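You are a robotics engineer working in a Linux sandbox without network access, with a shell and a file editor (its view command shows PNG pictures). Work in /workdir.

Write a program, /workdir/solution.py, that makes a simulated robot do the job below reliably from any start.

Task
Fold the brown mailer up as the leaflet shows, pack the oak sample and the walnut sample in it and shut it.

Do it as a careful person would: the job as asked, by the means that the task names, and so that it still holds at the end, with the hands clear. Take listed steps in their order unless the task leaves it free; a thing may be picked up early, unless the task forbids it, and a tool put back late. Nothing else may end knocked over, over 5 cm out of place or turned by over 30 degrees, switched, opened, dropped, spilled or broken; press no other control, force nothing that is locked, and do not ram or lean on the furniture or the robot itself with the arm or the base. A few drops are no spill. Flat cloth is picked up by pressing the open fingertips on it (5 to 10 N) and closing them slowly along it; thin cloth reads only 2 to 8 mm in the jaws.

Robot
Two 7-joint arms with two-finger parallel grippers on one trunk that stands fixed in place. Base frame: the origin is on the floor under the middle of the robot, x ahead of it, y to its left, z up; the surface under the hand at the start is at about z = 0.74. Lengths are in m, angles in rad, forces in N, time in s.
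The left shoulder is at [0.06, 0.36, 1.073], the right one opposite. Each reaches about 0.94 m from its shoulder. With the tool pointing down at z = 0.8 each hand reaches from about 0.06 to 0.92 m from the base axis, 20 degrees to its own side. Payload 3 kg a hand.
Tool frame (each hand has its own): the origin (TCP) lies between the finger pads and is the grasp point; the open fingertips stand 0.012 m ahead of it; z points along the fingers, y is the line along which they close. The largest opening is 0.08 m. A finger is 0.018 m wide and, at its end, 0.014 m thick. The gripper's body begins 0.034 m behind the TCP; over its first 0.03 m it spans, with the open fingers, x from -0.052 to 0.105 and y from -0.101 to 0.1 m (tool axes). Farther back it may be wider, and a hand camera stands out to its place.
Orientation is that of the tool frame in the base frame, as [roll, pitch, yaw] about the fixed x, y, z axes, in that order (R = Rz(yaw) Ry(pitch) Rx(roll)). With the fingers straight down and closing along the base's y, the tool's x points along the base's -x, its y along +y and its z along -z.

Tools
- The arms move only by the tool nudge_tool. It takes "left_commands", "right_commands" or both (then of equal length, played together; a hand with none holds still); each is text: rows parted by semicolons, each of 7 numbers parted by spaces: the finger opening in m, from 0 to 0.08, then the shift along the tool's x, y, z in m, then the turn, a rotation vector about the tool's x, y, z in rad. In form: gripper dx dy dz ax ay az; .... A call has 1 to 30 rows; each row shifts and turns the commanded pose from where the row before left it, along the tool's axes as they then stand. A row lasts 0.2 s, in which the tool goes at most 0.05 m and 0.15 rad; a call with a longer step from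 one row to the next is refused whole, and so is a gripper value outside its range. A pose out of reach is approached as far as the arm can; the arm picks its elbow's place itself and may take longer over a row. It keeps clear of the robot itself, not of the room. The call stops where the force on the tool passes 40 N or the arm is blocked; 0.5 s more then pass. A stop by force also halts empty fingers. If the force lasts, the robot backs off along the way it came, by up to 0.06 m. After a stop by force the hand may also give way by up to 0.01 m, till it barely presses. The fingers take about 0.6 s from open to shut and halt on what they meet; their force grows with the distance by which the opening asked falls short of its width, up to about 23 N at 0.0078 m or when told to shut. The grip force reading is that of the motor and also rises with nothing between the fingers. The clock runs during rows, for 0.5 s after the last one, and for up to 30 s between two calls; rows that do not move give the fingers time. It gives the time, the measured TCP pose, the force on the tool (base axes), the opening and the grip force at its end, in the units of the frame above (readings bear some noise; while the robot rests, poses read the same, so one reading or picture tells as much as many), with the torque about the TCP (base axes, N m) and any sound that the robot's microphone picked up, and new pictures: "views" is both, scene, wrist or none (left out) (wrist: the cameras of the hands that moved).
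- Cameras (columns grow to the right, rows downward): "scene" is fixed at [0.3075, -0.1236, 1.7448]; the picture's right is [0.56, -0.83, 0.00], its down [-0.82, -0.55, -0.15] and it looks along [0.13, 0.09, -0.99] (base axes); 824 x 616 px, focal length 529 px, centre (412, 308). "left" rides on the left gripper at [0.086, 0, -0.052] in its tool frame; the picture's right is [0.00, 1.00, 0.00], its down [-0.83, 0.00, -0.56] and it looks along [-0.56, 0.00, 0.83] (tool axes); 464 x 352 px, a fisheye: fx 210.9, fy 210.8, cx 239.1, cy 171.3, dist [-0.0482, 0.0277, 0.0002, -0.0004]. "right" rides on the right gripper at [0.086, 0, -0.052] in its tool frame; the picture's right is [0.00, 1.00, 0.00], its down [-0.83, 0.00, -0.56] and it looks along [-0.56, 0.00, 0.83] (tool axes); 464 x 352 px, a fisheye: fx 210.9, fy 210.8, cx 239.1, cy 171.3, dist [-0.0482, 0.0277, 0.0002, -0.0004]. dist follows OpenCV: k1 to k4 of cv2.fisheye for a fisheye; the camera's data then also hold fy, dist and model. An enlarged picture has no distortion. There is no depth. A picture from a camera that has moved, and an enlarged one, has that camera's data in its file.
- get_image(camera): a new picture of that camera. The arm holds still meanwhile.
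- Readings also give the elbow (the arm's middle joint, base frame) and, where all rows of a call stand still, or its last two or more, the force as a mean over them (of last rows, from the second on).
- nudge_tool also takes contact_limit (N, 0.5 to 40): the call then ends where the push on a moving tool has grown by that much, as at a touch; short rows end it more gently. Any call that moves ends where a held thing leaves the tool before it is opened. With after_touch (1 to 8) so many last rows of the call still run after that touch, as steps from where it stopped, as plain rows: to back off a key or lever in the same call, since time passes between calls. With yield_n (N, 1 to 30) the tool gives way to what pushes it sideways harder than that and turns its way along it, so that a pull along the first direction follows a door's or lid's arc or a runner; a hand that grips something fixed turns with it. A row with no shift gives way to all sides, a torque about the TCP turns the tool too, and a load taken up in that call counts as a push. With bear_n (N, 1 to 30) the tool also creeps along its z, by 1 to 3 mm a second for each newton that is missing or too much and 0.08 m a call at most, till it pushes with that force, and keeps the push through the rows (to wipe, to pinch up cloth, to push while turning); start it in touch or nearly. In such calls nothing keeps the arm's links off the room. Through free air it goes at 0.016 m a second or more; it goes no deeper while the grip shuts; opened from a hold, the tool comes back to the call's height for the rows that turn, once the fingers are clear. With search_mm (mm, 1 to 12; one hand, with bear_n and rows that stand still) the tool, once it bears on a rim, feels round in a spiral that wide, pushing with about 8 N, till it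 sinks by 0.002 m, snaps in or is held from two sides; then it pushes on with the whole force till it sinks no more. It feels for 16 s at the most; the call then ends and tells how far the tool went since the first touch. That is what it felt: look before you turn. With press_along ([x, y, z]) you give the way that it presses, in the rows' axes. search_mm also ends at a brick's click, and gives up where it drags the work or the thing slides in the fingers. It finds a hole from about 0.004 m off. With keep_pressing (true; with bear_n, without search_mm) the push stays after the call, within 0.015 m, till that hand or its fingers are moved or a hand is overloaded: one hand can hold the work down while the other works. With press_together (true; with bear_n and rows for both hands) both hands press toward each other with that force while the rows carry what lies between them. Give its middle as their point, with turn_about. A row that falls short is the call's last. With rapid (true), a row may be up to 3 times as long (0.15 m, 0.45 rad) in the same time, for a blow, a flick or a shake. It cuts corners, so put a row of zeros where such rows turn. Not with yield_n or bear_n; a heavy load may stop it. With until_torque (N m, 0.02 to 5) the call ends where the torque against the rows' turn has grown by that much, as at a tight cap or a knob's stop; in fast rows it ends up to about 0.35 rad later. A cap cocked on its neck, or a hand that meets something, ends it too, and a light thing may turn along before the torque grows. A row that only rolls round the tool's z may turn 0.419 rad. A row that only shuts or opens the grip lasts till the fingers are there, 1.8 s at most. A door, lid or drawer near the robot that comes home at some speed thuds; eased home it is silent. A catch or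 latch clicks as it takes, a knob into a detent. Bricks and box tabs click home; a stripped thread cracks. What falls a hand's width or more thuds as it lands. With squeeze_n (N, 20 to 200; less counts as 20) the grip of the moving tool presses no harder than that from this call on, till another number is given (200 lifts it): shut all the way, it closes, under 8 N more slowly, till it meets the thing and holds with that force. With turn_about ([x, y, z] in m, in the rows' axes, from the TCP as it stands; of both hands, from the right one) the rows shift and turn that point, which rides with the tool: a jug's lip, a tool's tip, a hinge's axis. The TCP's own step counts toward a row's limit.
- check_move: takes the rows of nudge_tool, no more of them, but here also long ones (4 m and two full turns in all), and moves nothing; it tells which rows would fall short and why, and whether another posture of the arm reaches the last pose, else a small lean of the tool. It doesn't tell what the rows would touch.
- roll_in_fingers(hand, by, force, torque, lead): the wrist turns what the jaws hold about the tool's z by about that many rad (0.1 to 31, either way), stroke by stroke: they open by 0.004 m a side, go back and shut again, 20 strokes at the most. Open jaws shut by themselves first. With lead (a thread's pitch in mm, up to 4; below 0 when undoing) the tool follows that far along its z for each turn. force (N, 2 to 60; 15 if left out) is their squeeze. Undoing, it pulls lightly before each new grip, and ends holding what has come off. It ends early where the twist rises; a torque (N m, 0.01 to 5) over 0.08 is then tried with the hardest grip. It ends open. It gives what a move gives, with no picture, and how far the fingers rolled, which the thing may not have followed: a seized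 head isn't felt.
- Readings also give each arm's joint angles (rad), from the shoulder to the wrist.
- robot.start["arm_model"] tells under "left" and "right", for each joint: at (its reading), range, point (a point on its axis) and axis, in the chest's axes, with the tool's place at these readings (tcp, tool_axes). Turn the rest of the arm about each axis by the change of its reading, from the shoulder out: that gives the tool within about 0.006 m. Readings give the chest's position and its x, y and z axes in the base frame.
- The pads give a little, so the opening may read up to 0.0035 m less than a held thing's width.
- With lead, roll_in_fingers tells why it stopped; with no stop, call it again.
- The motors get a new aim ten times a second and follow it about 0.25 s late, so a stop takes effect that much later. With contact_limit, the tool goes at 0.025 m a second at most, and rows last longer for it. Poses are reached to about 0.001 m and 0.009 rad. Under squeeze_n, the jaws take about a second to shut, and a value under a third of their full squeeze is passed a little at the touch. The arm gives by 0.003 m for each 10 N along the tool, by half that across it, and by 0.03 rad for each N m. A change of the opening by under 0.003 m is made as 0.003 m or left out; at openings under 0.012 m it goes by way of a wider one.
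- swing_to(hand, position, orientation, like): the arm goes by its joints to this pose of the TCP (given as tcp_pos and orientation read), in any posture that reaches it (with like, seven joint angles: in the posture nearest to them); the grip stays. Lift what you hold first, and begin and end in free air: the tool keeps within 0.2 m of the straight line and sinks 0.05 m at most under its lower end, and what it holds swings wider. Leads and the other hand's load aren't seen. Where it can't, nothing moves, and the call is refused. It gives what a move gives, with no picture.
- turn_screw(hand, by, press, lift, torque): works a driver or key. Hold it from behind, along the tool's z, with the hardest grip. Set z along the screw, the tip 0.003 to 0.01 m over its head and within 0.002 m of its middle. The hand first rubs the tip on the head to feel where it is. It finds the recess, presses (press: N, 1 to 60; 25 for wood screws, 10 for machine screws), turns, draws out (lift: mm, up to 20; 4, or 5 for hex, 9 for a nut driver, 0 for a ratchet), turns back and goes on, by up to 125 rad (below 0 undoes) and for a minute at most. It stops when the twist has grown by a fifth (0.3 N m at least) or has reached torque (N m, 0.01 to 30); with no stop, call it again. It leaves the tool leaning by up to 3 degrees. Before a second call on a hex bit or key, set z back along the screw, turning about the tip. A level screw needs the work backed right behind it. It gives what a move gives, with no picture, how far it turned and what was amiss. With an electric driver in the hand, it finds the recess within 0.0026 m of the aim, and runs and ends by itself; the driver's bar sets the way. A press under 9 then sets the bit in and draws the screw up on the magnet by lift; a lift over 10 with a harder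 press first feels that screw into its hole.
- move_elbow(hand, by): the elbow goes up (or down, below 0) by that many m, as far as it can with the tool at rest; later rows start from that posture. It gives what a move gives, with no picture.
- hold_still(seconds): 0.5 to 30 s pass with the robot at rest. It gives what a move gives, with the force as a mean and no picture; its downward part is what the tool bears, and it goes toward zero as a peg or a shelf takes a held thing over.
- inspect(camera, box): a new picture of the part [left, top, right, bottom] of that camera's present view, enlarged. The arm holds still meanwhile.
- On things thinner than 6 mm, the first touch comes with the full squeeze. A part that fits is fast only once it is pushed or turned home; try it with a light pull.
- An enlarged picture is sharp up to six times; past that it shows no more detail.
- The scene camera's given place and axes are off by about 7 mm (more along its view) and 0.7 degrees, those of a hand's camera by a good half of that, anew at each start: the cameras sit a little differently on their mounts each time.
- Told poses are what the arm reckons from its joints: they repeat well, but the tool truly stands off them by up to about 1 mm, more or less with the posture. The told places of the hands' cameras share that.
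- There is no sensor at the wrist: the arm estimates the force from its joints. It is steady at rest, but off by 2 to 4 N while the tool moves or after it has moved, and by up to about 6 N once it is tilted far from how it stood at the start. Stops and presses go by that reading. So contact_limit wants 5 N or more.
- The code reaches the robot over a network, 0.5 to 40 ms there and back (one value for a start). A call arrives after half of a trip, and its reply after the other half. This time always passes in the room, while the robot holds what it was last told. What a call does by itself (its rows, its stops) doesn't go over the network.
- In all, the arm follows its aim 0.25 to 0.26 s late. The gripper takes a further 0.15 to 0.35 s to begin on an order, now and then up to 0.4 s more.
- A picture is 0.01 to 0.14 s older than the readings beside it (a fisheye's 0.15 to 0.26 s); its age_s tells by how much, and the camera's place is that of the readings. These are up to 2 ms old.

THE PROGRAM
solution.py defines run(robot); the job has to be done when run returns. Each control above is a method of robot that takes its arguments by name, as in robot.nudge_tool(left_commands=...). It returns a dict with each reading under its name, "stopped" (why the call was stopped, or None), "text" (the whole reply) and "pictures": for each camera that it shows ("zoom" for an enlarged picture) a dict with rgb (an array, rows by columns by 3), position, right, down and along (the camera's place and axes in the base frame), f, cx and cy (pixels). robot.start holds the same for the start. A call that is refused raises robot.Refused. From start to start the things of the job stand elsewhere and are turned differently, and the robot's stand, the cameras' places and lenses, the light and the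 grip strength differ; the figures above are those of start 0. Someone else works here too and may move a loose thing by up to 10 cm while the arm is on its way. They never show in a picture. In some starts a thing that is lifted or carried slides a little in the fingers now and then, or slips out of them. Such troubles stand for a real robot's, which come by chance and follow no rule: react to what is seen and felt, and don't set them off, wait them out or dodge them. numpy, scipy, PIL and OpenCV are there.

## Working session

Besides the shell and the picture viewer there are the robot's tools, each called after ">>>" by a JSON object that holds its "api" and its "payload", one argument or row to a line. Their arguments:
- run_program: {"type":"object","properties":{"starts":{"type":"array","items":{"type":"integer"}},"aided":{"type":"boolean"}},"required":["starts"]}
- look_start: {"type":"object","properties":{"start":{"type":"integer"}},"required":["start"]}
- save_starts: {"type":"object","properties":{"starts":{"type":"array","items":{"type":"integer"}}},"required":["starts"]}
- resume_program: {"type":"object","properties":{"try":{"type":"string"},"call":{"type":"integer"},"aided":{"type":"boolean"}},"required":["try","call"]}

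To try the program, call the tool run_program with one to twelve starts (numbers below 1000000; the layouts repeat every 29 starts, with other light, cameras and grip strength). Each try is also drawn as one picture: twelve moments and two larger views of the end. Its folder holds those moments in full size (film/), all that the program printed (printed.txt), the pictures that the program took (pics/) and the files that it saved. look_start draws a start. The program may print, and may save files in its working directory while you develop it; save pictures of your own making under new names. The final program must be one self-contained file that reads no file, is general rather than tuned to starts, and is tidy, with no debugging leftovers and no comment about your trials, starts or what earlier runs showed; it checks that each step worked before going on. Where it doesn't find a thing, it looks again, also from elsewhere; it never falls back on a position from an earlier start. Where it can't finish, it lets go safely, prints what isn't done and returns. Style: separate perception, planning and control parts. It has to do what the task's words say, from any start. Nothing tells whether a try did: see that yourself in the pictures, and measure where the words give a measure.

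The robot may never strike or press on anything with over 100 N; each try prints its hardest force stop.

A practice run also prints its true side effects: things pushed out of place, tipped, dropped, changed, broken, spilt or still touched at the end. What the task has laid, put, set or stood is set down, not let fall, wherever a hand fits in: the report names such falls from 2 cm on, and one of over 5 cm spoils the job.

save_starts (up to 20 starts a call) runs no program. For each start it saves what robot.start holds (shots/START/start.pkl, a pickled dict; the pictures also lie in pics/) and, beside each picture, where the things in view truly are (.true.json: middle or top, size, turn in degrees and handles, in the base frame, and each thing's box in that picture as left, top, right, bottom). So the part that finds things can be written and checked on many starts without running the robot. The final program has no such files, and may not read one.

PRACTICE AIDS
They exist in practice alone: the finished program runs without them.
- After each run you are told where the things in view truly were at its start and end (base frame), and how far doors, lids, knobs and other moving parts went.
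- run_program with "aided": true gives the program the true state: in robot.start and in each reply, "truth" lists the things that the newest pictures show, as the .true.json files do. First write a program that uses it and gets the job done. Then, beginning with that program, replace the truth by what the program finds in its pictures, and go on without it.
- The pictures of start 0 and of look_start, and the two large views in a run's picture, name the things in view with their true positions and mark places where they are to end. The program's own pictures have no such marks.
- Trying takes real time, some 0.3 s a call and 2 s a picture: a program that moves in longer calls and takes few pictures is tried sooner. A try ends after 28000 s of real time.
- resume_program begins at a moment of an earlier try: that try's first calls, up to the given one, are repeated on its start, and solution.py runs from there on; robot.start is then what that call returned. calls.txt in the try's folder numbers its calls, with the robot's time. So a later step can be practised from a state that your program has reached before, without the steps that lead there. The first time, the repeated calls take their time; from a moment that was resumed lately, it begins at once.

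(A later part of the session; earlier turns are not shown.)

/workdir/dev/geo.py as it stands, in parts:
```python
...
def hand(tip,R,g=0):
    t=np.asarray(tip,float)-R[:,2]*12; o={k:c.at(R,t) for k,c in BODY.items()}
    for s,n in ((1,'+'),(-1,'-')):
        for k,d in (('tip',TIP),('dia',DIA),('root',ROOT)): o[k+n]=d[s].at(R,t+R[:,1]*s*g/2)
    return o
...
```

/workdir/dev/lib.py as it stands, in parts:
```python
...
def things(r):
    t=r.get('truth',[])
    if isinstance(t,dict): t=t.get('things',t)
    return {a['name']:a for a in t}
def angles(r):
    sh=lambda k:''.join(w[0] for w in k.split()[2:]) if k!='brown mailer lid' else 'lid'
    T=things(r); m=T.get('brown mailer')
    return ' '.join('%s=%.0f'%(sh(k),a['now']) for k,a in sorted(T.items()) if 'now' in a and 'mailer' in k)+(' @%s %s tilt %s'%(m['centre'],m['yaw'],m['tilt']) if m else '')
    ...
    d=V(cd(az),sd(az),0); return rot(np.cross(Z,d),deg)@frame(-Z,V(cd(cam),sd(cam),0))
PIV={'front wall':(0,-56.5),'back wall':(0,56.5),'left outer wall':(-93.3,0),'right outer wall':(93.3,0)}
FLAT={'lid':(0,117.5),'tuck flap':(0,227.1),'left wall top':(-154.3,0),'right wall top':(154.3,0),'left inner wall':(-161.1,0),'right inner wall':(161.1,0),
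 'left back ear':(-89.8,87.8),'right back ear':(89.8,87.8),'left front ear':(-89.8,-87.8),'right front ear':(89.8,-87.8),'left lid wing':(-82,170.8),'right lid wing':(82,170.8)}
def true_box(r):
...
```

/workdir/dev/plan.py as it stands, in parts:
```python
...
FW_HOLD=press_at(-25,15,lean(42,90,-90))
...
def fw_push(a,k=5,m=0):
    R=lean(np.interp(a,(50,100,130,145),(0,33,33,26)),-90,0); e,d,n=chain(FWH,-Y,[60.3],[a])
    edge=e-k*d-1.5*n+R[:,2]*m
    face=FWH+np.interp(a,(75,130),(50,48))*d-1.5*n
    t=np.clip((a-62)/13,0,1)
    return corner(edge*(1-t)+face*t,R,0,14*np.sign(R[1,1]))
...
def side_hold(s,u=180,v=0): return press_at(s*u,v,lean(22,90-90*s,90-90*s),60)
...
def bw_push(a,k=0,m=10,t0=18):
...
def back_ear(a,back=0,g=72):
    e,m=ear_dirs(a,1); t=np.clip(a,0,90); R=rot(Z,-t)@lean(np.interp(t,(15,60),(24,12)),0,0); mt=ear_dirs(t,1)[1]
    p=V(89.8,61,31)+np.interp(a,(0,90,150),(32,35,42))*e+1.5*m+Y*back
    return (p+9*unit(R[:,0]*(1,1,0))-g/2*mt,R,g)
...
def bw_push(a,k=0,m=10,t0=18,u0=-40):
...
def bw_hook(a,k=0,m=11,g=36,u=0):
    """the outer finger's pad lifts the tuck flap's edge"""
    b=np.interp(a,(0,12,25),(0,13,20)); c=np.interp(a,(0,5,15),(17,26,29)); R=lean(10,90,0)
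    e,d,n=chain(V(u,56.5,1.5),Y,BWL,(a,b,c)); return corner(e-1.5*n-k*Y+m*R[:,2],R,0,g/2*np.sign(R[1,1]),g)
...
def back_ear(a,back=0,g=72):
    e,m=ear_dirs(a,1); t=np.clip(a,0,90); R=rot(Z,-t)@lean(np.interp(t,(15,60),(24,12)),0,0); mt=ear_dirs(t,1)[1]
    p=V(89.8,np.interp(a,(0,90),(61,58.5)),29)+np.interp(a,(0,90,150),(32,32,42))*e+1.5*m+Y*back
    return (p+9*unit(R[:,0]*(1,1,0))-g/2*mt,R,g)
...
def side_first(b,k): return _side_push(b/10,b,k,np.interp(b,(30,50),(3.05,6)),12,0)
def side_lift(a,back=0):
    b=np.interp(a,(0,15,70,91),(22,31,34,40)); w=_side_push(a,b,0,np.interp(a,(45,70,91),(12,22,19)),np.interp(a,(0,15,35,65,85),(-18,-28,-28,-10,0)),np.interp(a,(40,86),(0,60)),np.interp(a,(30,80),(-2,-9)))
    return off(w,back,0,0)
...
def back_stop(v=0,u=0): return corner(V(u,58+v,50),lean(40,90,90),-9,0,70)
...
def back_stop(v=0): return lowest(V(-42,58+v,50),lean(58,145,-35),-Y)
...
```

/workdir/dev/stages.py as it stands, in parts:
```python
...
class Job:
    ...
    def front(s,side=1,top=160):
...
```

```bash
cd /workdir; cat > /tmp/t2.py <<'E'
import sys; sys.path.insert(0,'/workdir/dev')
from plan import *; import geo
def low(w):
    H=geo.hand(*w); k=min((k for k in H if not k.startswith(('tip','dia','root'))),key=lambda k:H[k].v[:,2].min()); v=H[k].v; return k,v[v[:,2].argmin()].round()
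print(low(side_hold(-1,172)),low(back_ear(0)),low(side_first(0,0)))
for a in (0,3,6,9,12,15,20,25,30,35): print(a,low(side_lift(a)),side_lift(a)[0].round())
print(low(side_lift(0,14)))
for a in (0,2,5,9): print(low(bw_hook(a,0)))
print(low(bw_push(36,-20)),low(fw_push(0)),low(FW_HOLD),low(back_stop()))
E
python /tmp/t2.py; grep -h "heard" -r runs/06*/printed.txt | head -3; ls runs/068_start0; cat runs/068_start0/printed.txt
```

```text
('cam', array([-280.,  -22.,   21.])) ('cam', array([240.,  50.,  34.])) ('body', array([125.,  19.,  27.]))
0 ('body', array([334., -23.,  23.])) [224.  -2.  10.]
3 ('body', array([331., -23.,  26.])) [221.  -2.  18.]
6 ('body', array([328.,  19.,  30.])) [218.  -2.  25.]
9 ('body', array([325., -23.,  33.])) [214.  -2.  32.]
12 ('body', array([321., -23.,  36.])) [210.  -2.  39.]
15 ('body', array([316., -23.,  38.])) [205.  -2.  45.]
20 ('body', array([310., -23.,  47.])) [199.  -2.  54.]
25 ('body', array([303., -23.,  56.])) [192.  -2.  63.]
30 ('body', array([297., -23.,  63.])) [186.  -2.  70.]
35 ('body', array([290.,  18.,  70.])) [179.  -3.  77.]
('body', array([348., -23.,  23.]))
('body', array([-21., 367.,  36.]))
('body', array([-21., 364.,  53.]))
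('body', array([-21., 357.,  77.]))
('body', array([-21., 347., 104.]))
('body', array([119., 277., 143.])) ('body', array([ 21., -25.,  46.])) ('bbox', array([-0., 89., 14.])) ('cam', array([-136.,  154.,   20.]))
calls.txt
film
film.png
pics
printed.txt
solution.py
nudge t264 l[-47 -57 38] F[-1 0 17] r[ 41 42 205] F[ 0 -1 2] row=? rwt=? riw=? rfe=84 rbe=? fw=89 bw=89 lid=11 @[-1 0] -0/0
nudged t268 l[-46 -57 38] F[-2 0 17] r[243 -2 12] F[ 1 -2 2] row=0 rwt=-0 riw=0 rfe=84 rbe=? fw=89 bw=85 lid=11 @[-1 0] -0/0
pre t271 l[-46 -57 38] F[-1 1 16] r[231 -1 3] F[ 6 -1 2] row=0 rwt=-0 riw=0 rfe=84 rbe=82 fw=89 bw=85 @[-1 0] -0/0
56 t275 l[-47 -57 38] F[-2 1 16] r[204 -1 58] F[ 5 -1 3] row=2 rwt=39 riw=15 rfe=84 rbe=82 fw=89 bw=85 @[-1 0] -0/0
rel t280 l[-47 -57 38] F[-2 1 16] r[239 -1 11] F[ 1 -2 3] row=-0 rwt=16 riw=2 rfe=83 rbe=? fw=89 bw=85 @[-1 0] -0/0
40 t284 l[-46 -57 38] F[-2 0 16] r[173 -3 85] F[ 3 -1 -1] row=31 rwt=34 riw=11 rfe=84 rbe=82 fw=90 bw=85 @[-1 0] -0/1
90 t287 l[-46 -57 38] F[-1 2 16] r[112 -9 100] F[ 1 -1 2] row=72 rwt=55 riw=12 rfe=88 rbe=86 fw=89 bw=83 @[-1 0] -0/0
flat t289 l[-46 -57 38] F[-2 1 16] r[80 -8 67] F[ 3 -4 3] row=87 rwt=79 riw=12 rfe=89 rbe=89 fw=89 bw=83 @[-1 0] -0/0
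z50 t290 l[-46 -57 38] F[-2 0 18] r[79 -9 51] F[ 1 -3 5] row=88 rwt=88 riw=24 rfe=89 rbe=90 fw=89 bw=83 @[-1 0] -0/0
z22 t292 l[-46 -57 37] F[-1 1 15] r[78 -9 22] F[-1 -2 4] row=89 rwt=94 riw=55 rfe=89 rbe=89 fw=89 bw=85 @[-1 0] -0/0
shut t297 l[-44 -57 37] F[ 3 2 16] r[91 -9 24] F[-2 -2 3] row=90 rwt=70 riw=110 rfe=90 rbe=90 fw=89 bw=85 @[1 1] -0/0
0.0092
z20/0 t298 r[90 -9 24] F[ 0 -5 10] row=90 rwt=70 riw=110 fw=89 bw=85 @[1 1] -0/0
z17/0 t299 r[90 -9 24] F[ 2 -7 17] row=90 rwt=71 riw=109 fw=88 bw=85 @[1 1] -0/0
z14/0 t300 r[90 -8 24] F[ 3 -9 23] row=90 rwt=74 riw=106 fw=88 bw=85 @[1 1] -0/0
z11/2 t301 r[90 -8 22] F[ 4 -8 28] row=90 rwt=81 riw=100 fw=88 bw=86 @[1 1] -0/0
open t305 l[-45 -57 37] F[ 2 2 14] r[ 91 -9 118] F[ 1 -2 2] row=90 rwt=81 riw=98 fw=89 bw=? @[1 1] -0/0
end t310 l[ -63 -129 75] F[0 3 0] r[ 90 -9 118] F[ 1 -1 1] row=90 rwt=81 riw=98 fw=89 bw=88 @[2 2] 1/0
pre t331 l[-231 -2 3] F[-13 1 4] r[ 45 -57 37] F[ 4 -4 12] low=0 lwt=-0 liw=0 lfe=84 lbe=? fw=89 bw=88 @[0 0] 0/0
56 t335 l[-203 -2 58] F[-5 4 1] r[ 46 -56 37] F[ 6 -4 13] low=1 lwt=41 liw=16 lfe=84 lbe=83 fw=89 bw=88 @[1 0] 0/0
rel t340 l[-239 -3 11] F[1 3 0] r[ 45 -56 37] F[ 6 -4 13] low=1 lwt=17 liw=3 lfe=? lbe=? fw=89 bw=88 @[1 0] 0/0
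40 t344 l[-172 -4 84] F[-2 3 -1] r[ 45 -56 37] F[ 3 -3 12] low=32 lwt=33 liw=10 lfe=84 lbe=83 fw=89 bw=88 @[1 1] 0/1
90 t348 l[-111 -9 99] F[-3 2 2] r[ 45 -56 37] F[ 3 -3 14] low=73 lwt=54 liw=13 lfe=88 lbe=88 fw=89 bw=88 @[1 1] 0/0
flat t349 l[-79 -9 66] F[-2 -1 4] r[ 46 -56 37] F[ 5 -2 12] low=89 lwt=77 liw=12 lfe=90 lbe=90 fw=89 bw=? @[2 2] -1/0
z50 t350 l[-78 -9 50] F[-2 1 4] r[ 46 -56 37] F[ 4 -1 12] low=90 lwt=98 liw=12 lfe=90 lbe=90 fw=89 bw=88 @[2 2] -1/0
z22 t352 l[-77 -9 22] F[-1 0 4] r[ 45 -56 36] F[ 3 -2 12] low=90 lwt=99 liw=48 lfe=90 lbe=90 fw=89 bw=88 @[1 1] 0/0
shut t357 l[-90 -9 23] F[1 1 2] r[ 44 -56 37] F[ 0 -1 9] low=90 lwt=77 liw=103 lfe=90 lbe=90 fw=89 bw=88 @[-1 1] 0/0
0.0095
z20/0 t358 l[-90 -9 23] F[-1 -1 11] low=90 lwt=77 liw=103 fw=89 bw=88 @[-1 1] 0/0
z17/0 t359 l[-90 -9 23] F[-2 -3 19] low=90 lwt=78 liw=102 fw=89 bw=88 @[-1 1] 0/0
z14/2 t360 l[-90 -9 22] F[-2 -5 26] low=90 lwt=80 liw=100 fw=89 bw=89 @[-1 1] 0/0
open t364 l[-90 -8 118] F[ 0 0 -1] r[ 44 -56 37] F[ 0 -1 8] low=90 lwt=80 liw=99 fw=89 bw=89 @[0 1] 0/0
end t368 l[-89 -8 118] F[0 1 0] r[ 62 -127 74] F[ 2 -1 -1] low=90 lwt=80 liw=99 fw=89 bw=? @[-2 4] -2/0
oak sample [ 361.1188 -125.7495    0.    ] -6.065385328695413 [0.095, 0.05, 0.017]
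width 0.0
over t391 r[-29 -25 89] F[ 0 -3 1] @[-1 0] -1/0
in t394 r[-29 -17 21] F[ 1 -2 1] fw=89 bw=89 lid=9 @[-1 0] -1/0
out t397 r[-29 -50 130] F[ 1 -1 1] fw=89 bw=89 lid=9 @[-1 0] -1/0
[313. -78.   8.] 83.0
walnut sample [282.9746 102.1855   0.    ] -115.47129573905991 [0.095, 0.05, 0.017]
swing right [ 0.1   0.04  0.25  2.03 -0.07  1.03  0.86] [-0.021, 0.045, 0.374, 2.026, -0.079, 1.026, 0.864] 1.4s None [ 0.1 -0.3 -0.1]
width 0.0495
over t411 r[ 30 -26 90] F[ 0 -1 1] @[-57 -3] 9/0
STOP stopped in row 8 (right hand): the force on the tool passed its limit at 40 N (the readings are from after the
at stop    t=413.2 | l z1.1197 err(mm)[0. 0. 0.] a0.000 F[ 1.7  0.2 -0.1] w0.0305 | r z0.8119 err(mm)[0. 0. 0.] a0.000 F[-2.3 -0.6 -1.4] w0.0500
bw=89 fw=89 liw=99 llw=-0 low=90 lwt=80 lid=11 riw=88 rlw=0 row=90 rwt=92 tf=-0 @[0.525, 0.159, 0.741] -83.0 tilt 0
```

```bash
mkdir -p /workdir/src; cd /workdir/src
cat > p0_geometry.py <<'E'
"""Fold a one-piece mailer, pack two wood samples in it and shut it.

Lengths are in mm and angles in degrees, except in what is said to the robot.
The mailer's frame has its origin on the bench under the middle of the base panel;
u points to the right, v toward the lid and z up.
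"""
from typing import NamedTuple

import cv2
import numpy as np
from scipy.spatial.transform import Rotation

HANDS = ("left", "right")
X, Y, Z = np.eye(3)


class Trouble(Exception):
    """A step did not work."""


# ======================================================================================
# Geometry
# ======================================================================================

def vec(*values):
    return np.array(values, float)


def unit(v):
    return v / np.maximum(np.linalg.norm(v, axis=-1, keepdims=True), 1e-9)


def dot(a, b):
    return (a * b).sum(-1)


def sin(angle):
    return np.sin(np.radians(angle))


def cos(angle):
    return np.cos(np.radians(angle))


def wrap(angle, period=360):
    return (angle + period / 2) % period - period / 2


def heading(azimuth):
    return vec(cos(azimuth), sin(azimuth), 0)


def rotation(axis, angle):
    x, y, z = axis
    cross = np.array([[0, -z, y], [z, 0, -x], [-y, x, 0]])
    return np.eye(3) + sin(angle) * cross + (1 - cos(angle)) * cross @ cross


def turn_between(a, b):
    """The rotation vector (rad, in a's axes) that takes the axes a to the axes b."""
    return Rotation.from_matrix(a.T @ b).as_rotvec()


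def span(first, last, step):
    """Even steps of at most the given size, both ends included."""
    return np.linspace(first, last, int(np.ceil(abs(last - first) / step)) + 1)


def lattice(*axes):
    return np.stack(np.meshgrid(*axes, indexing="ij"), -1).astype(float)


class Way(NamedTuple):
    """A hand's pose: the point between the fingertips, the tool's axes and the jaws' gap."""
    tip: np.ndarray
    axes: np.ndarray
    gap: float

    def shifted(self, u=0, v=0, z=0):
        return self._replace(tip=self.tip + (u, v, z))

    def up(self, z):
        return self.shifted(z=z)

    def back(self, distance):
        return self._replace(tip=self.tip - distance * self.axes[:, 2])

    def grip(self, gap):
        return self._replace(gap=gap)

    def on_side(self, side):
        """The pose itself for side 1, its mirror image about u = 0 for side -1."""
        mirror = vec(side, 1, 1)
        return Way(self.tip * mirror, mirror[:, None] * self.axes * (1, side, 1), self.gap)


class Frame(NamedTuple):
    """An upright frame, given in the robot's base frame."""
    origin: np.ndarray
    yaw: float

    @property
    def axes(self):
        return rotation(Z, self.yaw)

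    def point(self, local):
        return self.origin + np.asarray(local, float) @ self.axes.T

    def local(self, point):
        return (point - self.origin) @ self.axes

    def out(self, way):
        return Way(self.point(way.tip), self.axes @ way.axes, way.gap)

    def into(self, way):
        return Way(self.local(way.tip), self.axes.T @ way.axes, way.gap)

    def distance(self, other):
        return np.linalg.norm(self.origin[:2] - other.origin[:2])


# ======================================================================================
# Models of the mailer and the samples
# ======================================================================================

class Panel(NamedTuple):
    """A convex slab as it lies in the flat, with the crease that joins it to its parent."""
    outline: list
    parent: str = None
    pivot: tuple = None
    axis: np.ndarray = None


class Shape:
    """Slabs of one thickness, with points along their rims and on their faces."""

    def __init__(self, panels, thickness, spacing):
        self.panels, self.names, self.thickness = panels, list(panels), thickness
        sides = max(len(panel.outline) for panel in panels.values())
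        planes, rim, face = [], [], []
        for index, panel in enumerate(panels.values()):
            corners = np.array([(u, v, thickness / 2) for u, v in panel.outline], float)
            edges = np.roll(corners, -1, 0) - corners
            normals = unit(np.cross(edges, Z))
            normals *= np.sign(dot(normals, corners - corners.mean(0)))[:, None]
            bounds = np.c_[normals, dot(normals, corners)]
            planes.append([*np.resize(bounds, (sides, 4)), (0, 0, 1, thickness), (0, 0, -1, 0)])
            for corner, edge, normal in zip(corners, edges, normals):
                count = max(1, round(np.linalg.norm(edge) / spacing))
                rim += [(index, *corner + edge * (i + .5) / count, *normal) for i in range(count)]
            low, high = corners.min(0) + 4, corners.max(0) - 4
            grid = lattice(*(span(low[i], high[i], 2 * spacing) for i in (0, 1)), [thickness / 2])
            face += [(index, *p) for p in grid.reshape(-1, 3) if (normals @ p - bounds[:, 3]).max() < -2]
        rim, face = np.array(rim), np.array(face)
        self.planes = np.array(planes)
        self.rim_panel, self.rim, self.rim_normal = rim[:, 0].astype(int), rim[:, 1:4], rim[:, 4:]
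        self.face_panel, self.face = face[:, 0].astype(int), face[:, 1:]

    def carried_by(self, hinge):
        """Which panels turn with this hinge."""
        carried = {}
        for name, panel in self.panels.items():
            carried[name] = name == hinge or carried.get(panel.parent, False)
        return np.array(list(carried.values()))


class Thing:
    """A shape at a place, with its creases at given angles (0 where none is given)."""

    def __init__(self, shape, frame, angles=()):
        self.shape, self.frame, self.angles = shape, frame, dict(angles)
        axes, origins = {None: frame.axes}, {None: frame.origin}
        for name, panel in shape.panels.items():
            axes[name], origins[name] = axes[panel.parent], origins[panel.parent]
            if self.angles.get(name):
                turn, pivot = rotation(panel.axis, self.angles[name]), vec(*panel.pivot, shape.thickness / 2)
                origins[name] = origins[name] + axes[name] @ (pivot - turn @ pivot)
                axes[name] = axes[name] @ turn
        self.axes = np.array([axes[name] for name in shape.names])
        self.origins = np.array([origins[name] for name in shape.names])

    def at(self, frame):
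        return Thing(self.shape, frame, self.angles)

    def folded(self, angles):
        return Thing(self.shape, self.frame, {**self.angles, **angles})

    def angle(self, hinge):
        return self.angles.get(hinge, 0)

    def turned(self, panels, vectors):
        return np.einsum("nij,nj->ni", self.axes[panels], vectors)

    def placed(self, panels, points):
        return self.turned(panels, points) + self.origins[panels]

    def rim(self):
        return self.placed(self.shape.rim_panel, self.shape.rim)

    def face(self):
        return self.placed(self.shape.face_panel, self.shape.face)

    def hinge(self, name):
        """A point on the crease and its direction."""
        index, panel = self.shape.names.index(name), self.shape.panels[name]
        pivot = vec(*panel.pivot, self.shape.thickness / 2)
        return self.axes[index] @ pivot + self.origins[index], self.axes[index] @ panel.axis

    def first_hit(self, eye, points):
        """Where each line of sight first meets the thing: 1 at its point, infinity if nowhere."""
        normals = np.einsum("kij,kmj->kmi", self.axes, self.shape.planes[..., :3])
        height = self.shape.planes[..., 3] + dot(normals, (self.origins - eye)[:, None])
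        rate = np.einsum("kmi,ni->nkm", normals, points - eye, optimize=True) + 1e-9
        crossing = height / rate
        enter = np.where(rate < 0, crossing, 0).max(-1)
        leave = np.where(rate > 0, crossing, np.inf).min(-1)
        return np.where(enter < leave, enter, np.inf).min(-1)


def rectangle(us, vs):
    return [(us[0], vs[0]), (us[1], vs[0]), (us[1], vs[1]), (us[0], vs[1])]


def mailer_panels():
    def flipped(outline, u, v=1):
        return [(a * u, b * v) for a, b in outline]

    ear = [(89.8, 114.5), (116.3, 112.7), (141.6, 98.3), (141.6, 63), (138, 58.7), (89.8, 58.5)]
    wing = [(82, 119), (89.7, 120.7), (96, 123), (106.8, 130.6), (116, 140), (133, 165.4), (133, 201.3), (82, 220)]
    tuck = [(77, 227.1), (77, 257), (75.6, 267), (71, 274), (63.5, 279), (55, 281)]
    inner = [(161.1, 53.2), (161.1, -53.2), (218.8, -50.3), (218.8, 50.3)]
    tab = [(218.8, 17.5), (222, 20.5), (222, 38), (218.8, 41)]
    panels = {
        "base": Panel(rectangle((-93.3, 93.3), (-56.5, 56.5))),
        "front wall": Panel(rectangle((-89.7, 89.7), (-116.8, -56.5)), "base", (0, -56.5), -X),
        "back wall": Panel(rectangle((-89.7, 89.7), (56.5, 117.5)), "base", (0, 56.5), X),
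        "lid": Panel(rectangle((-82.4, 82.4), (117.5, 227.1)), "back wall", (0, 117.5), X),
        "tuck flap": Panel(tuck + flipped(tuck, -1)[::-1], "lid", (0, 227.1), X),
    }
    for side, word in ((-1, "left"), (1, "right")):
        for name, outline, parent, crease in (
                ("front ear", flipped(ear, 1, -1), "front wall", 89.8),
                ("back ear", ear, "back wall", 89.8),
                ("wing", wing, "lid", 82),
                ("outer wall", rectangle((93.3, 154.3), (-57.6, 57.6)), "base", 93.3),
                ("wall top", rectangle((154.3, 161.1), (-53.5, 53.5)), f"{word} outer wall", 154.3),
                ("inner wall", inner, f"{word} wall top", 161.1),
                ("back tab", tab, f"{word} inner wall", 218.8),
                ("front tab", flipped(tab, 1, -1), f"{word} inner wall", 218.8)):
            panels[f"{word} {name}"] = Panel(flipped(outline, side), parent, (crease * side, 0), -Y * side)
    return panels


CARD = 3
MAILER = Shape(mailer_panels(), CARD, 8)
SAMPLE = Shape({"block": Panel(rectangle((-47.5, 47.5), (-25, 25)))}, 17, 4)
E
cat > p1_perception.py <<'E'


# ======================================================================================
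# Perception
# ======================================================================================

CELL = 5
MAP_X, MAP_Y = np.arange(100, 1100, CELL), np.arange(-620, 720, CELL)
WARM_EDGE = .19                                    # half way from the bench's tint to the card's
MOUNT_ERROR = vec(3, 3, 3, .005, .005, .005)       # mm and rad


class Camera:
    """What is learnt about one hand camera: how it sits on its mount and how it sees the bench."""

    def __init__(self):
        self.mount = np.zeros(6)
        self.tint = None

    def learn_tint(self, chroma):
        counts, reds, blues = np.histogram2d(*chroma.reshape(-1, 2).T, bins=60, range=((-.45, .15), (-.55, .05)))
        reds, blues = reds[:-1] + .005, blues[:-1] + .005
        greenish = reds[:, None] + blues < -.14
        i, j = np.unravel_index(cv2.GaussianBlur(counts * greenish, (0, 0), 2.5).argmax(), counts.shape)
        self.tint = vec(reds[i], blues[j])


class View:
    """One picture of a hand camera."""

    def __init__(self, picture, camera):
        self.picture, self.camera = picture, camera
        light = np.log(cv2.GaussianBlur(np.asarray(picture["rgb"], np.float32), (0, 0), .6) + 4)
        chroma = light[..., ::2] - light[..., 1:2]
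        if camera.tint is None:
            camera.learn_tint(chroma)
        self.layers = np.dstack([chroma - camera.tint, light[..., 1]]).astype(np.float32)
        self.told_axes = np.c_[picture["right"], picture["down"], picture["along"]]

    @property
    def eye(self):
        return np.asarray(self.picture["position"]) * 1000 + self.told_axes @ self.camera.mount[:3]

    @property
    def axes(self):
        return self.told_axes @ Rotation.from_rotvec(self.camera.mount[3:]).as_matrix()

    def pixels(self, points):
        """The fisheye's columns and rows of these points; far outside for points out of its field."""
        p, rays = self.picture, (points - self.eye) @ self.axes
        radius = np.hypot(rays[..., 0], rays[..., 1]) + 1e-9
        angle = np.arctan2(radius, rays[..., 2])
        bent = angle * np.polyval([*p["dist"][::-1], 1], angle ** 2)
        pixels = rays[..., :2] * (bent / radius)[..., None] * (p["f"], p["fy"]) + (p["cx"], p["cy"])
        return np.where((angle < 1.04)[..., None], pixels, -100)

    def colours(self, points):
        """Warmth and paleness against the bench, and brightness; not a number where nothing is seen."""
        pixels = self.pixels(points).astype(np.float32)
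        flat = pixels.reshape(len(pixels), -1, 2) if pixels.size else np.zeros((1, 1, 2), np.float32)
        found = cv2.remap(self.layers, flat, None, cv2.INTER_LINEAR, borderValue=(np.nan,) * 3)
        return np.moveaxis(np.resize(found, (*pixels.shape[:-1], 3)), -1, 0)

    def classes(self, points):
        """Where the bench is seen, and where card or wood."""
        warm, pale, _ = self.colours(points)
        return (warm > -.2) & (warm < .13) & (abs(pale) < .11), (warm > .24) & (pale < .1)


class Eyes:
    def __init__(self, robot):
        self.robot = robot
        self.cameras = {hand: Camera() for hand in HANDS}

    def look(self, hands=HANDS):
        return [View(self.robot.get_image(camera=hand)["pictures"][hand], self.cameras[hand]) for hand in hands]


def map_points(z):
    return lattice(MAP_X, MAP_Y, [z])[:, :, 0]


def map_cells(points):
    cells = np.rint((points[..., :2] - (MAP_X[0], MAP_Y[0])) / CELL).astype(int)
    return cells[..., 0].clip(0, len(MAP_X) - 1), cells[..., 1].clip(0, len(MAP_Y) - 1)


def carve(views, z):
    """A map at the height z: -1 where some view sees the bench, else 1 where one sees card or wood."""
    bench, brown = np.any([view.classes(map_points(z)) for view in views], 0)
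    return np.where(bench, -1, brown).astype(np.float32)


def footprint(thing, margin=0):
    """The map cells under a thing."""
    mask = np.zeros((len(MAP_X), len(MAP_Y)), np.uint8)
    rim = np.stack(map_cells(thing.rim())[::-1], -1).astype(np.int32)
    for index in range(len(thing.shape.names)):
        cv2.fillConvexPoly(mask, cv2.convexHull(rim[thing.shape.rim_panel == index]), 1)
    return cv2.distanceTransform(1 - mask, cv2.DIST_L2, 5) * CELL <= margin


def search(thing, views, taken=(), yaws=range(0, 360, 5)):
    """Try the thing all over the bench, away from the taken things. Gives the best place and its score."""
    z = thing.frame.origin[2]
    middle = Frame(vec(MAP_X.mean(), MAP_Y.mean(), z), 0)
    model = thing.at(middle)
    body = middle.local(model.face())
    ring = middle.local(map_points(z)[footprint(model, 25) & ~footprint(model, 10)])
    body, ring = body[::1 + len(body) // 200], ring[::1 + len(ring) // 200]
    levels = np.rint(body[:, 2] / 15) * 15
    maps = {level: carve(views, z + level) for level in {0, *levels}}
    free = ~np.any([footprint(other, 15) for other in taken] + [np.zeros_like(maps[0], bool)], 0)
    reach = int(np.linalg.norm(ring, axis=1).max() / CELL) + 2
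    maps = {level: np.pad(found * free, reach) for level, found in maps.items()}
    probes = [(p, level, 1 / len(body)) for p, level in zip(body, levels)] + [(p, 0, -1 / len(ring)) for p in ring]
    best = (-np.inf,)
    for yaw in yaws:
        score, axes = np.zeros(free.shape, np.float32), rotation(Z, yaw)
        for point, level, weight in probes:
            i, j = np.rint((axes @ point)[:2] / CELL).astype(int) + reach
            score += weight * maps[level][i:i + free.shape[0], j:j + free.shape[1]]
        i, j = np.unravel_index(score.argmax(), score.shape)
        best = max(best, (score[i, j] / 2, MAP_X[i], MAP_Y[j], yaw))
    return thing.at(Frame(vec(best[1], best[2], z), best[3])), best[0]


def contour(thing, view, chosen=slice(None)):
    """The panels' rims as the camera sees them: panel, point, and the step of one pixel outward."""
    shape = thing.shape
    panels = shape.rim_panel[chosen]
    points, outward = thing.placed(panels, shape.rim[chosen]), thing.turned(panels, shape.rim_normal[chosen])
    sight, normal = points - view.eye, thing.axes[panels, :, 2]
    face = -normal * np.sign(dot(sight, outward) * dot(sight, normal))[:, None]
    step = unit(np.cross(np.cross(normal, outward), sight))
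    step *= (np.sign(dot(step, outward + face)) * np.linalg.norm(sight, axis=1) / view.picture["f"])[:, None]
    return panels, points + face * shape.thickness / 2, step


def silhouette(thing, view):
    """The part of the contour that has nothing of the thing behind it or in front."""
    panels, points, step = contour(thing, view)
    for distance in (3, .6):
        clear = np.isinf(thing.first_hit(view.eye, points + distance * step))
        panels, points, step = panels[clear], points[clear], step[clear]
    return panels, points, step


def find_edges(view, points, step, reach):
    """How many pixels outward card or wood ends and the bench begins; not a number where it does not."""
    offsets = np.arange(-reach - 3, reach + 3.1, .5)
    line = points[:, None] + offsets[:, None] * step[:, None]
    bench, brown = view.classes(line)
    level = view.colours(line)[0] - WARM_EDGE
    inner, outer = level[:, 5:-6], level[:, 6:-5]
    edge = (inner > 0) & (outer <= 0) & brown[:, :-11] & bench[:, 11:]
    places = np.where(edge, offsets[5:-6] + .5 * inner / np.maximum(inner - outer, 1e-6), np.inf)
    nearest = np.take_along_axis(places, abs(places).argmin(1)[:, None], 1)[:, 0]
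    return np.where(np.isfinite(nearest), nearest, np.nan)


def fit(thing, views, hinges=(), calibrate=False, height_error=.01, reaches=(10, 6, 3, 2)):
    """Bring the thing's silhouette onto the edges in the views, by its place and the given hinges.

    With calibrate, the cameras' mounts are fitted too.
    """
    cameras = list({id(view.camera): view.camera for view in views}.values()) if calibrate else []
    spread = np.r_[15, 15, height_error, 8, [5] * len(hinges), np.tile(MOUNT_ERROR, len(cameras))]
    change = np.r_[np.zeros(4 + len(hinges)), *(camera.mount for camera in cameras)]
    start = thing
    for reach in reaches:
        rows, misses = [], []
        for view in views:
            panels, points, step = silhouette(thing, view)
            miss = find_edges(view, points, step, reach)
            gain = step / dot(step, step)[:, None]
            columns = [gain, np.radians(np.cross(points - thing.frame.origin, gain)[:, 2])]
            for hinge in hinges:
                pivot, axis = thing.hinge(hinge)
                columns.append(np.radians(np.cross(points - pivot, gain) @ axis) * thing.shape.carried_by(hinge)[panels])
            for camera in cameras:
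                effect = -np.c_[gain @ view.axes, np.cross(points - view.eye, gain) @ view.axes]
                columns.append(effect * (camera is view.camera))
            rows.append(np.column_stack(columns)[np.isfinite(miss)])
            misses.append(miss[np.isfinite(miss)])
        rows, misses, delta = np.vstack(rows), np.concatenate(misses), np.zeros(len(change))
        for scale in (.5, .35, .25, .25):
            weights = 1 / (1 + ((misses - rows @ delta) / (scale * reach)) ** 2)
            normal = rows.T * weights @ rows + np.diag(spread ** -2.)
            delta = np.linalg.solve(normal, rows.T @ (weights * misses) - change / spread ** 2)
        change = change + delta
        frame = Frame(start.frame.origin + change[:3], start.frame.yaw + change[3])
        thing = start.at(frame).folded({h: start.angle(h) + a for h, a in zip(hinges, change[4:])})
        for camera, mount in zip(cameras, change[4 + len(hinges):].reshape(-1, 6)):
            camera.mount = mount
    return thing


def support(thing, views):
    """The share of the visible silhouette that lies on an edge between brown and bench."""
    hits = tests = 0
    for view in views:
        _, points, step = silhouette(thing, view)
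        inside, outside = (view.classes(points + distance * step) for distance in (-4, 4))
        found = np.isfinite(find_edges(view, points, step, 2))
        hits += found.sum()
        tests += (found | (np.any(inside, 0) & np.any(outside, 0))).sum()
    return hits / (tests + 10)
E
cat > ../dev/load.py <<'E'
import glob,types,sys,json,pickle,numpy as np
def source(): return ''.join(open(f).read() for f in sorted(glob.glob('/workdir/src/p*.py')))
def load():
    open('/workdir/dev/final.py','w').write(source()); sys.path.insert(0,'/workdir/dev'); import final; return final
def shot_truth(s):
    D={}
    for c in ('scene','left','right'):
        t=json.load(open(f'/workdir/shots/{s}/pics/000_{c}.true.json')); t=t.get('things',t) if isinstance(t,dict) else t
        D.update({a['name']:a for a in t})
    return D
np.set_printoptions(precision=2,suppress=True,linewidth=200)
E
cat > /tmp/t.py <<'E'
import sys,time; sys.path.insert(0,'/workdir/dev')
from load import *; F=load(); from final import *
import lib; np.set_printoptions(precision=2,suppress=True,linewidth=200)
for s in list(range(31))+[32,41]:
    S=pickle.load(open(f'/workdir/shots/{s}/start.pkl','rb')); D=shot_truth(s); t0=time.time()
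    cams={h:Camera() for h in HANDS}; views=[View(S['pictures'][h],cams[h]) for h in HANDS]
    m,sc=search(Thing(MAILER,Frame(vec(0,0,740.3),0)),views); t1=time.time()
    m=fit(m,views,calibrate=True); B=lib.true_box({'truth':list(D.values())})
    o='%2d sc %.2f sup %.2f err %s %.1f'%(s,sc,support(m,views),(m.frame.origin-B.o*1e3)[:2].round(1),wrap(m.frame.yaw-B.yaw)); t2=time.time(); taken=[m]
    for i in range(3):
        a,sc=search(Thing(SAMPLE,Frame(vec(0,0,740.3),0)),views,taken,range(0,180,10)); a=fit(a,views); taken.append(a)
        e=min((np.linalg.norm(a.frame.origin[:2]-np.array(D[k]['centre'][:2])*1e3),k[0],wrap(a.frame.yaw-D[k]['yaw'],180)) for k in ('oak sample','walnut sample'))
        o+=' | %.2f %.2f %3.0f%s %3.0f'%(sc,support(a,views),*e)
    print(o,'t %.1f %.1f %.1f'%(t1-t0,t2-t1,time.time()-t2),cams['left'].tint,cams['right'].tint)
E
python /tmp/t.py
```

```text
 0 sc 0.67 sup 0.96 err [4.3 0.4] 0.0 | 0.86 0.92   3w  -1 | 0.57 0.34 573w  27 | 0.57 0.00 215w  17 t 0.6 0.1 0.3 [-0.07 -0.28] [-0.09 -0.27]
 1 sc 0.73 sup 0.95 err [ 6.  -0.8] 0.1 | 0.90 0.88   7o  -0 | 0.87 0.91   6w  -0 | 0.60 0.07 237w  57 t 0.5 0.1 0.3 [-0.21 -0.18] [-0.18 -0.19]
 2 sc 0.90 sup 0.96 err [-2.6 -3. ] 0.3 | 0.87 0.92   2w   1 | 0.86 0.88   1o   0 | 0.56 0.35 668w  57 t 0.5 0.1 0.3 [-0.16 -0.23] [-0.2 -0.2]
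 3 sc 0.73 sup 0.84 err [-4.2 -0.8] 0.1 | 0.93 0.93   3o  -0 | 0.74 0.91   3w   0 | 0.55 0.20 372w  82 t 0.6 0.1 0.3 [-0.11 -0.23] [-0.08 -0.27]
 4 sc 0.84 sup 0.96 err [ 0.1 -3.7] -0.2 | 0.87 0.93   4w  -0 | 0.63 0.00 596w -17 | 0.58 0.05 183w -86 t 0.6 0.1 0.3 [-0.16 -0.22] [-0.15 -0.2 ]
 5 sc 0.95 sup 0.95 err [-0.  -2.8] -0.1 | 0.92 0.93   0o  -0 | 0.87 0.93   3w   1 | 0.59 0.00 603w -70 t 0.6 0.1 0.3 [-0.11 -0.21] [-0.15 -0.23]
 6 sc 0.92 sup 0.96 err [ 3.2 -1.2] 0.0 | 0.92 0.91   3o  -1 | 0.89 0.93   3w   0 | 0.63 0.00 671w -63 t 0.6 0.1 0.3 [-0.17 -0.22] [-0.16 -0.19]
 7 sc 0.85 sup 0.96 err [5.1 0.5] -0.2 | 0.87 0.92   4o   0 | 0.86 0.93   4w   1 | 0.57 0.34 632w  24 t 0.6 0.1 0.3 [-0.14 -0.16] [-0.17 -0.14]
 8 sc 0.59 sup 0.91 err [ 2.5 -3.2] -0.2 | 0.63 0.88   2o   0 | 0.54 0.05 335o -67 | 0.54 0.00 563w -31 t 0.6 0.1 0.3 [-0.09 -0.24] [-0.12 -0.21]
 9 sc 0.79 sup 0.95 err [-1.1 -2.3] 0.2 | 0.82 0.89   1w   1 | 0.57 0.35 651w   5 | 0.56 0.00 576w  25 t 0.6 0.1 0.3 [-0.12 -0.24] [-0.1  -0.26]
10 sc 0.82 sup 0.96 err [-1.2 -3.3] 0.0 | 0.88 0.93   3o  -1 | 0.67 0.68   2w   0 | 0.56 0.00 689o -61 t 0.6 0.1 0.3 [-0.12 -0.24] [-0.15 -0.2 ]
11 sc 0.95 sup 0.96 err [-6.2 -0.6] 0.0 | 0.91 0.93   6o  -0 | 0.87 0.89   5w   1 | 0.60 0.33 217w -78 t 0.6 0.1 0.3 [-0.11 -0.27] [-0.09 -0.27]
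12 sc 0.91 sup 0.96 err [-5.7 -3.3] 0.1 | 0.87 0.92   5w   1 | 0.63 0.79   4o   1 | 0.57 0.34 619o  80 t 0.5 0.1 0.3 [-0.17 -0.19] [-0.16 -0.2 ]
13 sc 0.80 sup 0.95 err [ 2.6 -2.6] -0.4 | 0.88 0.92   4w  -0 | 0.70 0.91   3o  -1 | 0.58 0.34 633w -59 t 0.6 0.1 0.3 [-0.12 -0.22] [-0.15 -0.2 ]
14 sc 0.67 sup 0.95 err [-2.6 -4. ] 0.1 | 0.86 0.90   5w   0 | 0.62 0.00 177w  80 | 0.59 0.80   5o   0 t 0.5 0.1 0.3 [-0.14 -0.21] [-0.12 -0.24]
15 sc 0.75 sup 0.96 err [2.7 2.9] 0.1 | 0.87 0.88   7w  -0 | 0.60 0.00 442w  56 | 0.59 0.00 371w  -4 t 0.5 0.1 0.3 [-0.18 -0.2 ] [-0.24 -0.14]
16 sc 0.71 sup 0.95 err [ 1.9 -0.8] -0.1 | 0.76 0.79   1w  -0 | 0.57 0.00 596w  -3 | 0.56 0.34 625w  -3 t 0.5 0.1 0.3 [-0.14 -0.21] [-0.18 -0.19]
17 sc 0.71 sup 0.95 err [ 2.  -0.4] -0.1 | 0.73 0.71   1w   1 | 0.57 0.06 349w  75 | 0.57 0.21 391w  -7 t 0.5 0.1 0.3 [-0.16 -0.22] [-0.16 -0.22]
18 sc 0.63 sup 0.95 err [ 2.4 -3.7] 0.1 | 0.88 0.93   2w   0 | 0.56 0.34 652o -90 | 0.55 0.00 506w -16 t 0.5 0.1 0.3 [-0.12 -0.21] [-0.11 -0.23]
19 sc 0.76 sup 0.95 err [-0.4 -4.9] -0.2 | 0.87 0.87   3o   0 | 0.67 0.85   2w   0 | 0.59 0.00 415o -82 t 0.5 0.1 0.3 [-0.1  -0.27] [-0.16 -0.23]
20 sc 0.97 sup 0.95 err [ 3.7 -0.7] 0.3 | 0.87 0.89   4w   0 | 0.59 0.26 300w  -1 | 0.58 0.33 637w -90 t 0.6 0.1 0.3 [-0.16 -0.19] [-0.16 -0.18]
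21 sc 0.77 sup 0.96 err [-1.6  3.6] -0.2 | 0.86 0.92   3w  -0 | 0.82 0.88   6o  -1 | 0.57 0.42 617w   1 t 0.5 0.1 0.3 [-0.09 -0.23] [-0.09 -0.23]
22 sc 0.73 sup 0.95 err [-3.6 -0.9] 0.2 | 0.87 0.93   2w   0 | 0.87 0.88   4o  -0 | 0.56 0.00 255w  78 t 0.5 0.1 0.3 [-0.12 -0.21] [-0.15 -0.19]
23 sc 0.54 sup 0.00 err [509.8 -25.3] -10.7 | 0.90 0.91   2w  -0 | 0.61 0.48 201w -13 | 0.57 0.00 593w -30 t 0.5 0.1 0.3 [-0.1  -0.24] [-0.15 -0.2 ]
24 sc 0.83 sup 0.95 err [-6.2  3.5] -0.3 | 0.86 0.91  11w  -0 | 0.61 0.00 644w  34 | 0.57 0.34 620w -36 t 0.5 0.1 0.3 [-0.15 -0.22] [-0.15 -0.2 ]
25 sc 0.74 sup 0.95 err [-1.6  0.5] 0.1 | 0.89 0.90   3w   1 | 0.80 0.90   3o  -0 | 0.58 0.35 626w  43 t 0.5 0.1 0.3 [-0.08 -0.27] [-0.1  -0.27]
26 sc 0.67 sup 0.96 err [-1.  -3.4] 0.1 | 0.86 0.93   2w   1 | 0.57 0.34 616w  22 | 0.55 0.03 167w  12 t 0.5 0.1 0.3 [-0.11 -0.27] [-0.16 -0.23]
27 sc 0.93 sup 0.96 err [-2.1 -2.9] 0.1 | 0.77 0.85   3w   1 | 0.56 0.34 663w  -9 | 0.56 0.00 605w   0 t 0.5 0.1 0.3 [-0.11 -0.24] [-0.11 -0.24]
28 sc 0.89 sup 0.96 err [-1.2 -3.8] -0.0 | 0.90 0.88   3o  -0 | 0.64 0.86   4w   0 | 0.61 0.00 662w  46 t 0.5 0.1 0.3 [-0.12 -0.2 ] [-0.16 -0.2 ]
29 sc 0.62 sup 0.95 err [-5.6 -4. ] 0.0 | 0.85 0.91   7w   1 | 0.61 0.83   6o  -0 | 0.57 0.35 571w  27 t 0.5 0.1 0.3 [-0.16 -0.2 ] [-0.16 -0.19]
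30 sc 0.87 sup 0.96 err [3.5 0.6] -0.1 | 0.90 0.88   3o  -0 | 0.89 0.92   3w  -1 | 0.62 0.13 236w  79 t 0.5 0.1 0.3 [-0.15 -0.23] [-0.12 -0.24]
32 sc 0.70 sup 0.82 err [-0.5 -0.9] -0.1 | 0.88 0.92   0o  -0 | 0.56 0.09 376w  84 | 0.54 0.86   3w   1 t 0.5 0.1 0.3 [-0.07 -0.28] [-0.07 -0.27]
41 sc 0.68 sup 0.94 err [1.3 1. ] -0.4 | 0.87 0.91   2w   1 | 0.80 0.88   4o  -1 | 0.61 0.15 240w -35 t 0.5 0.1 0.3 [-0.15 -0.17] [-0.16 -0.17]
```

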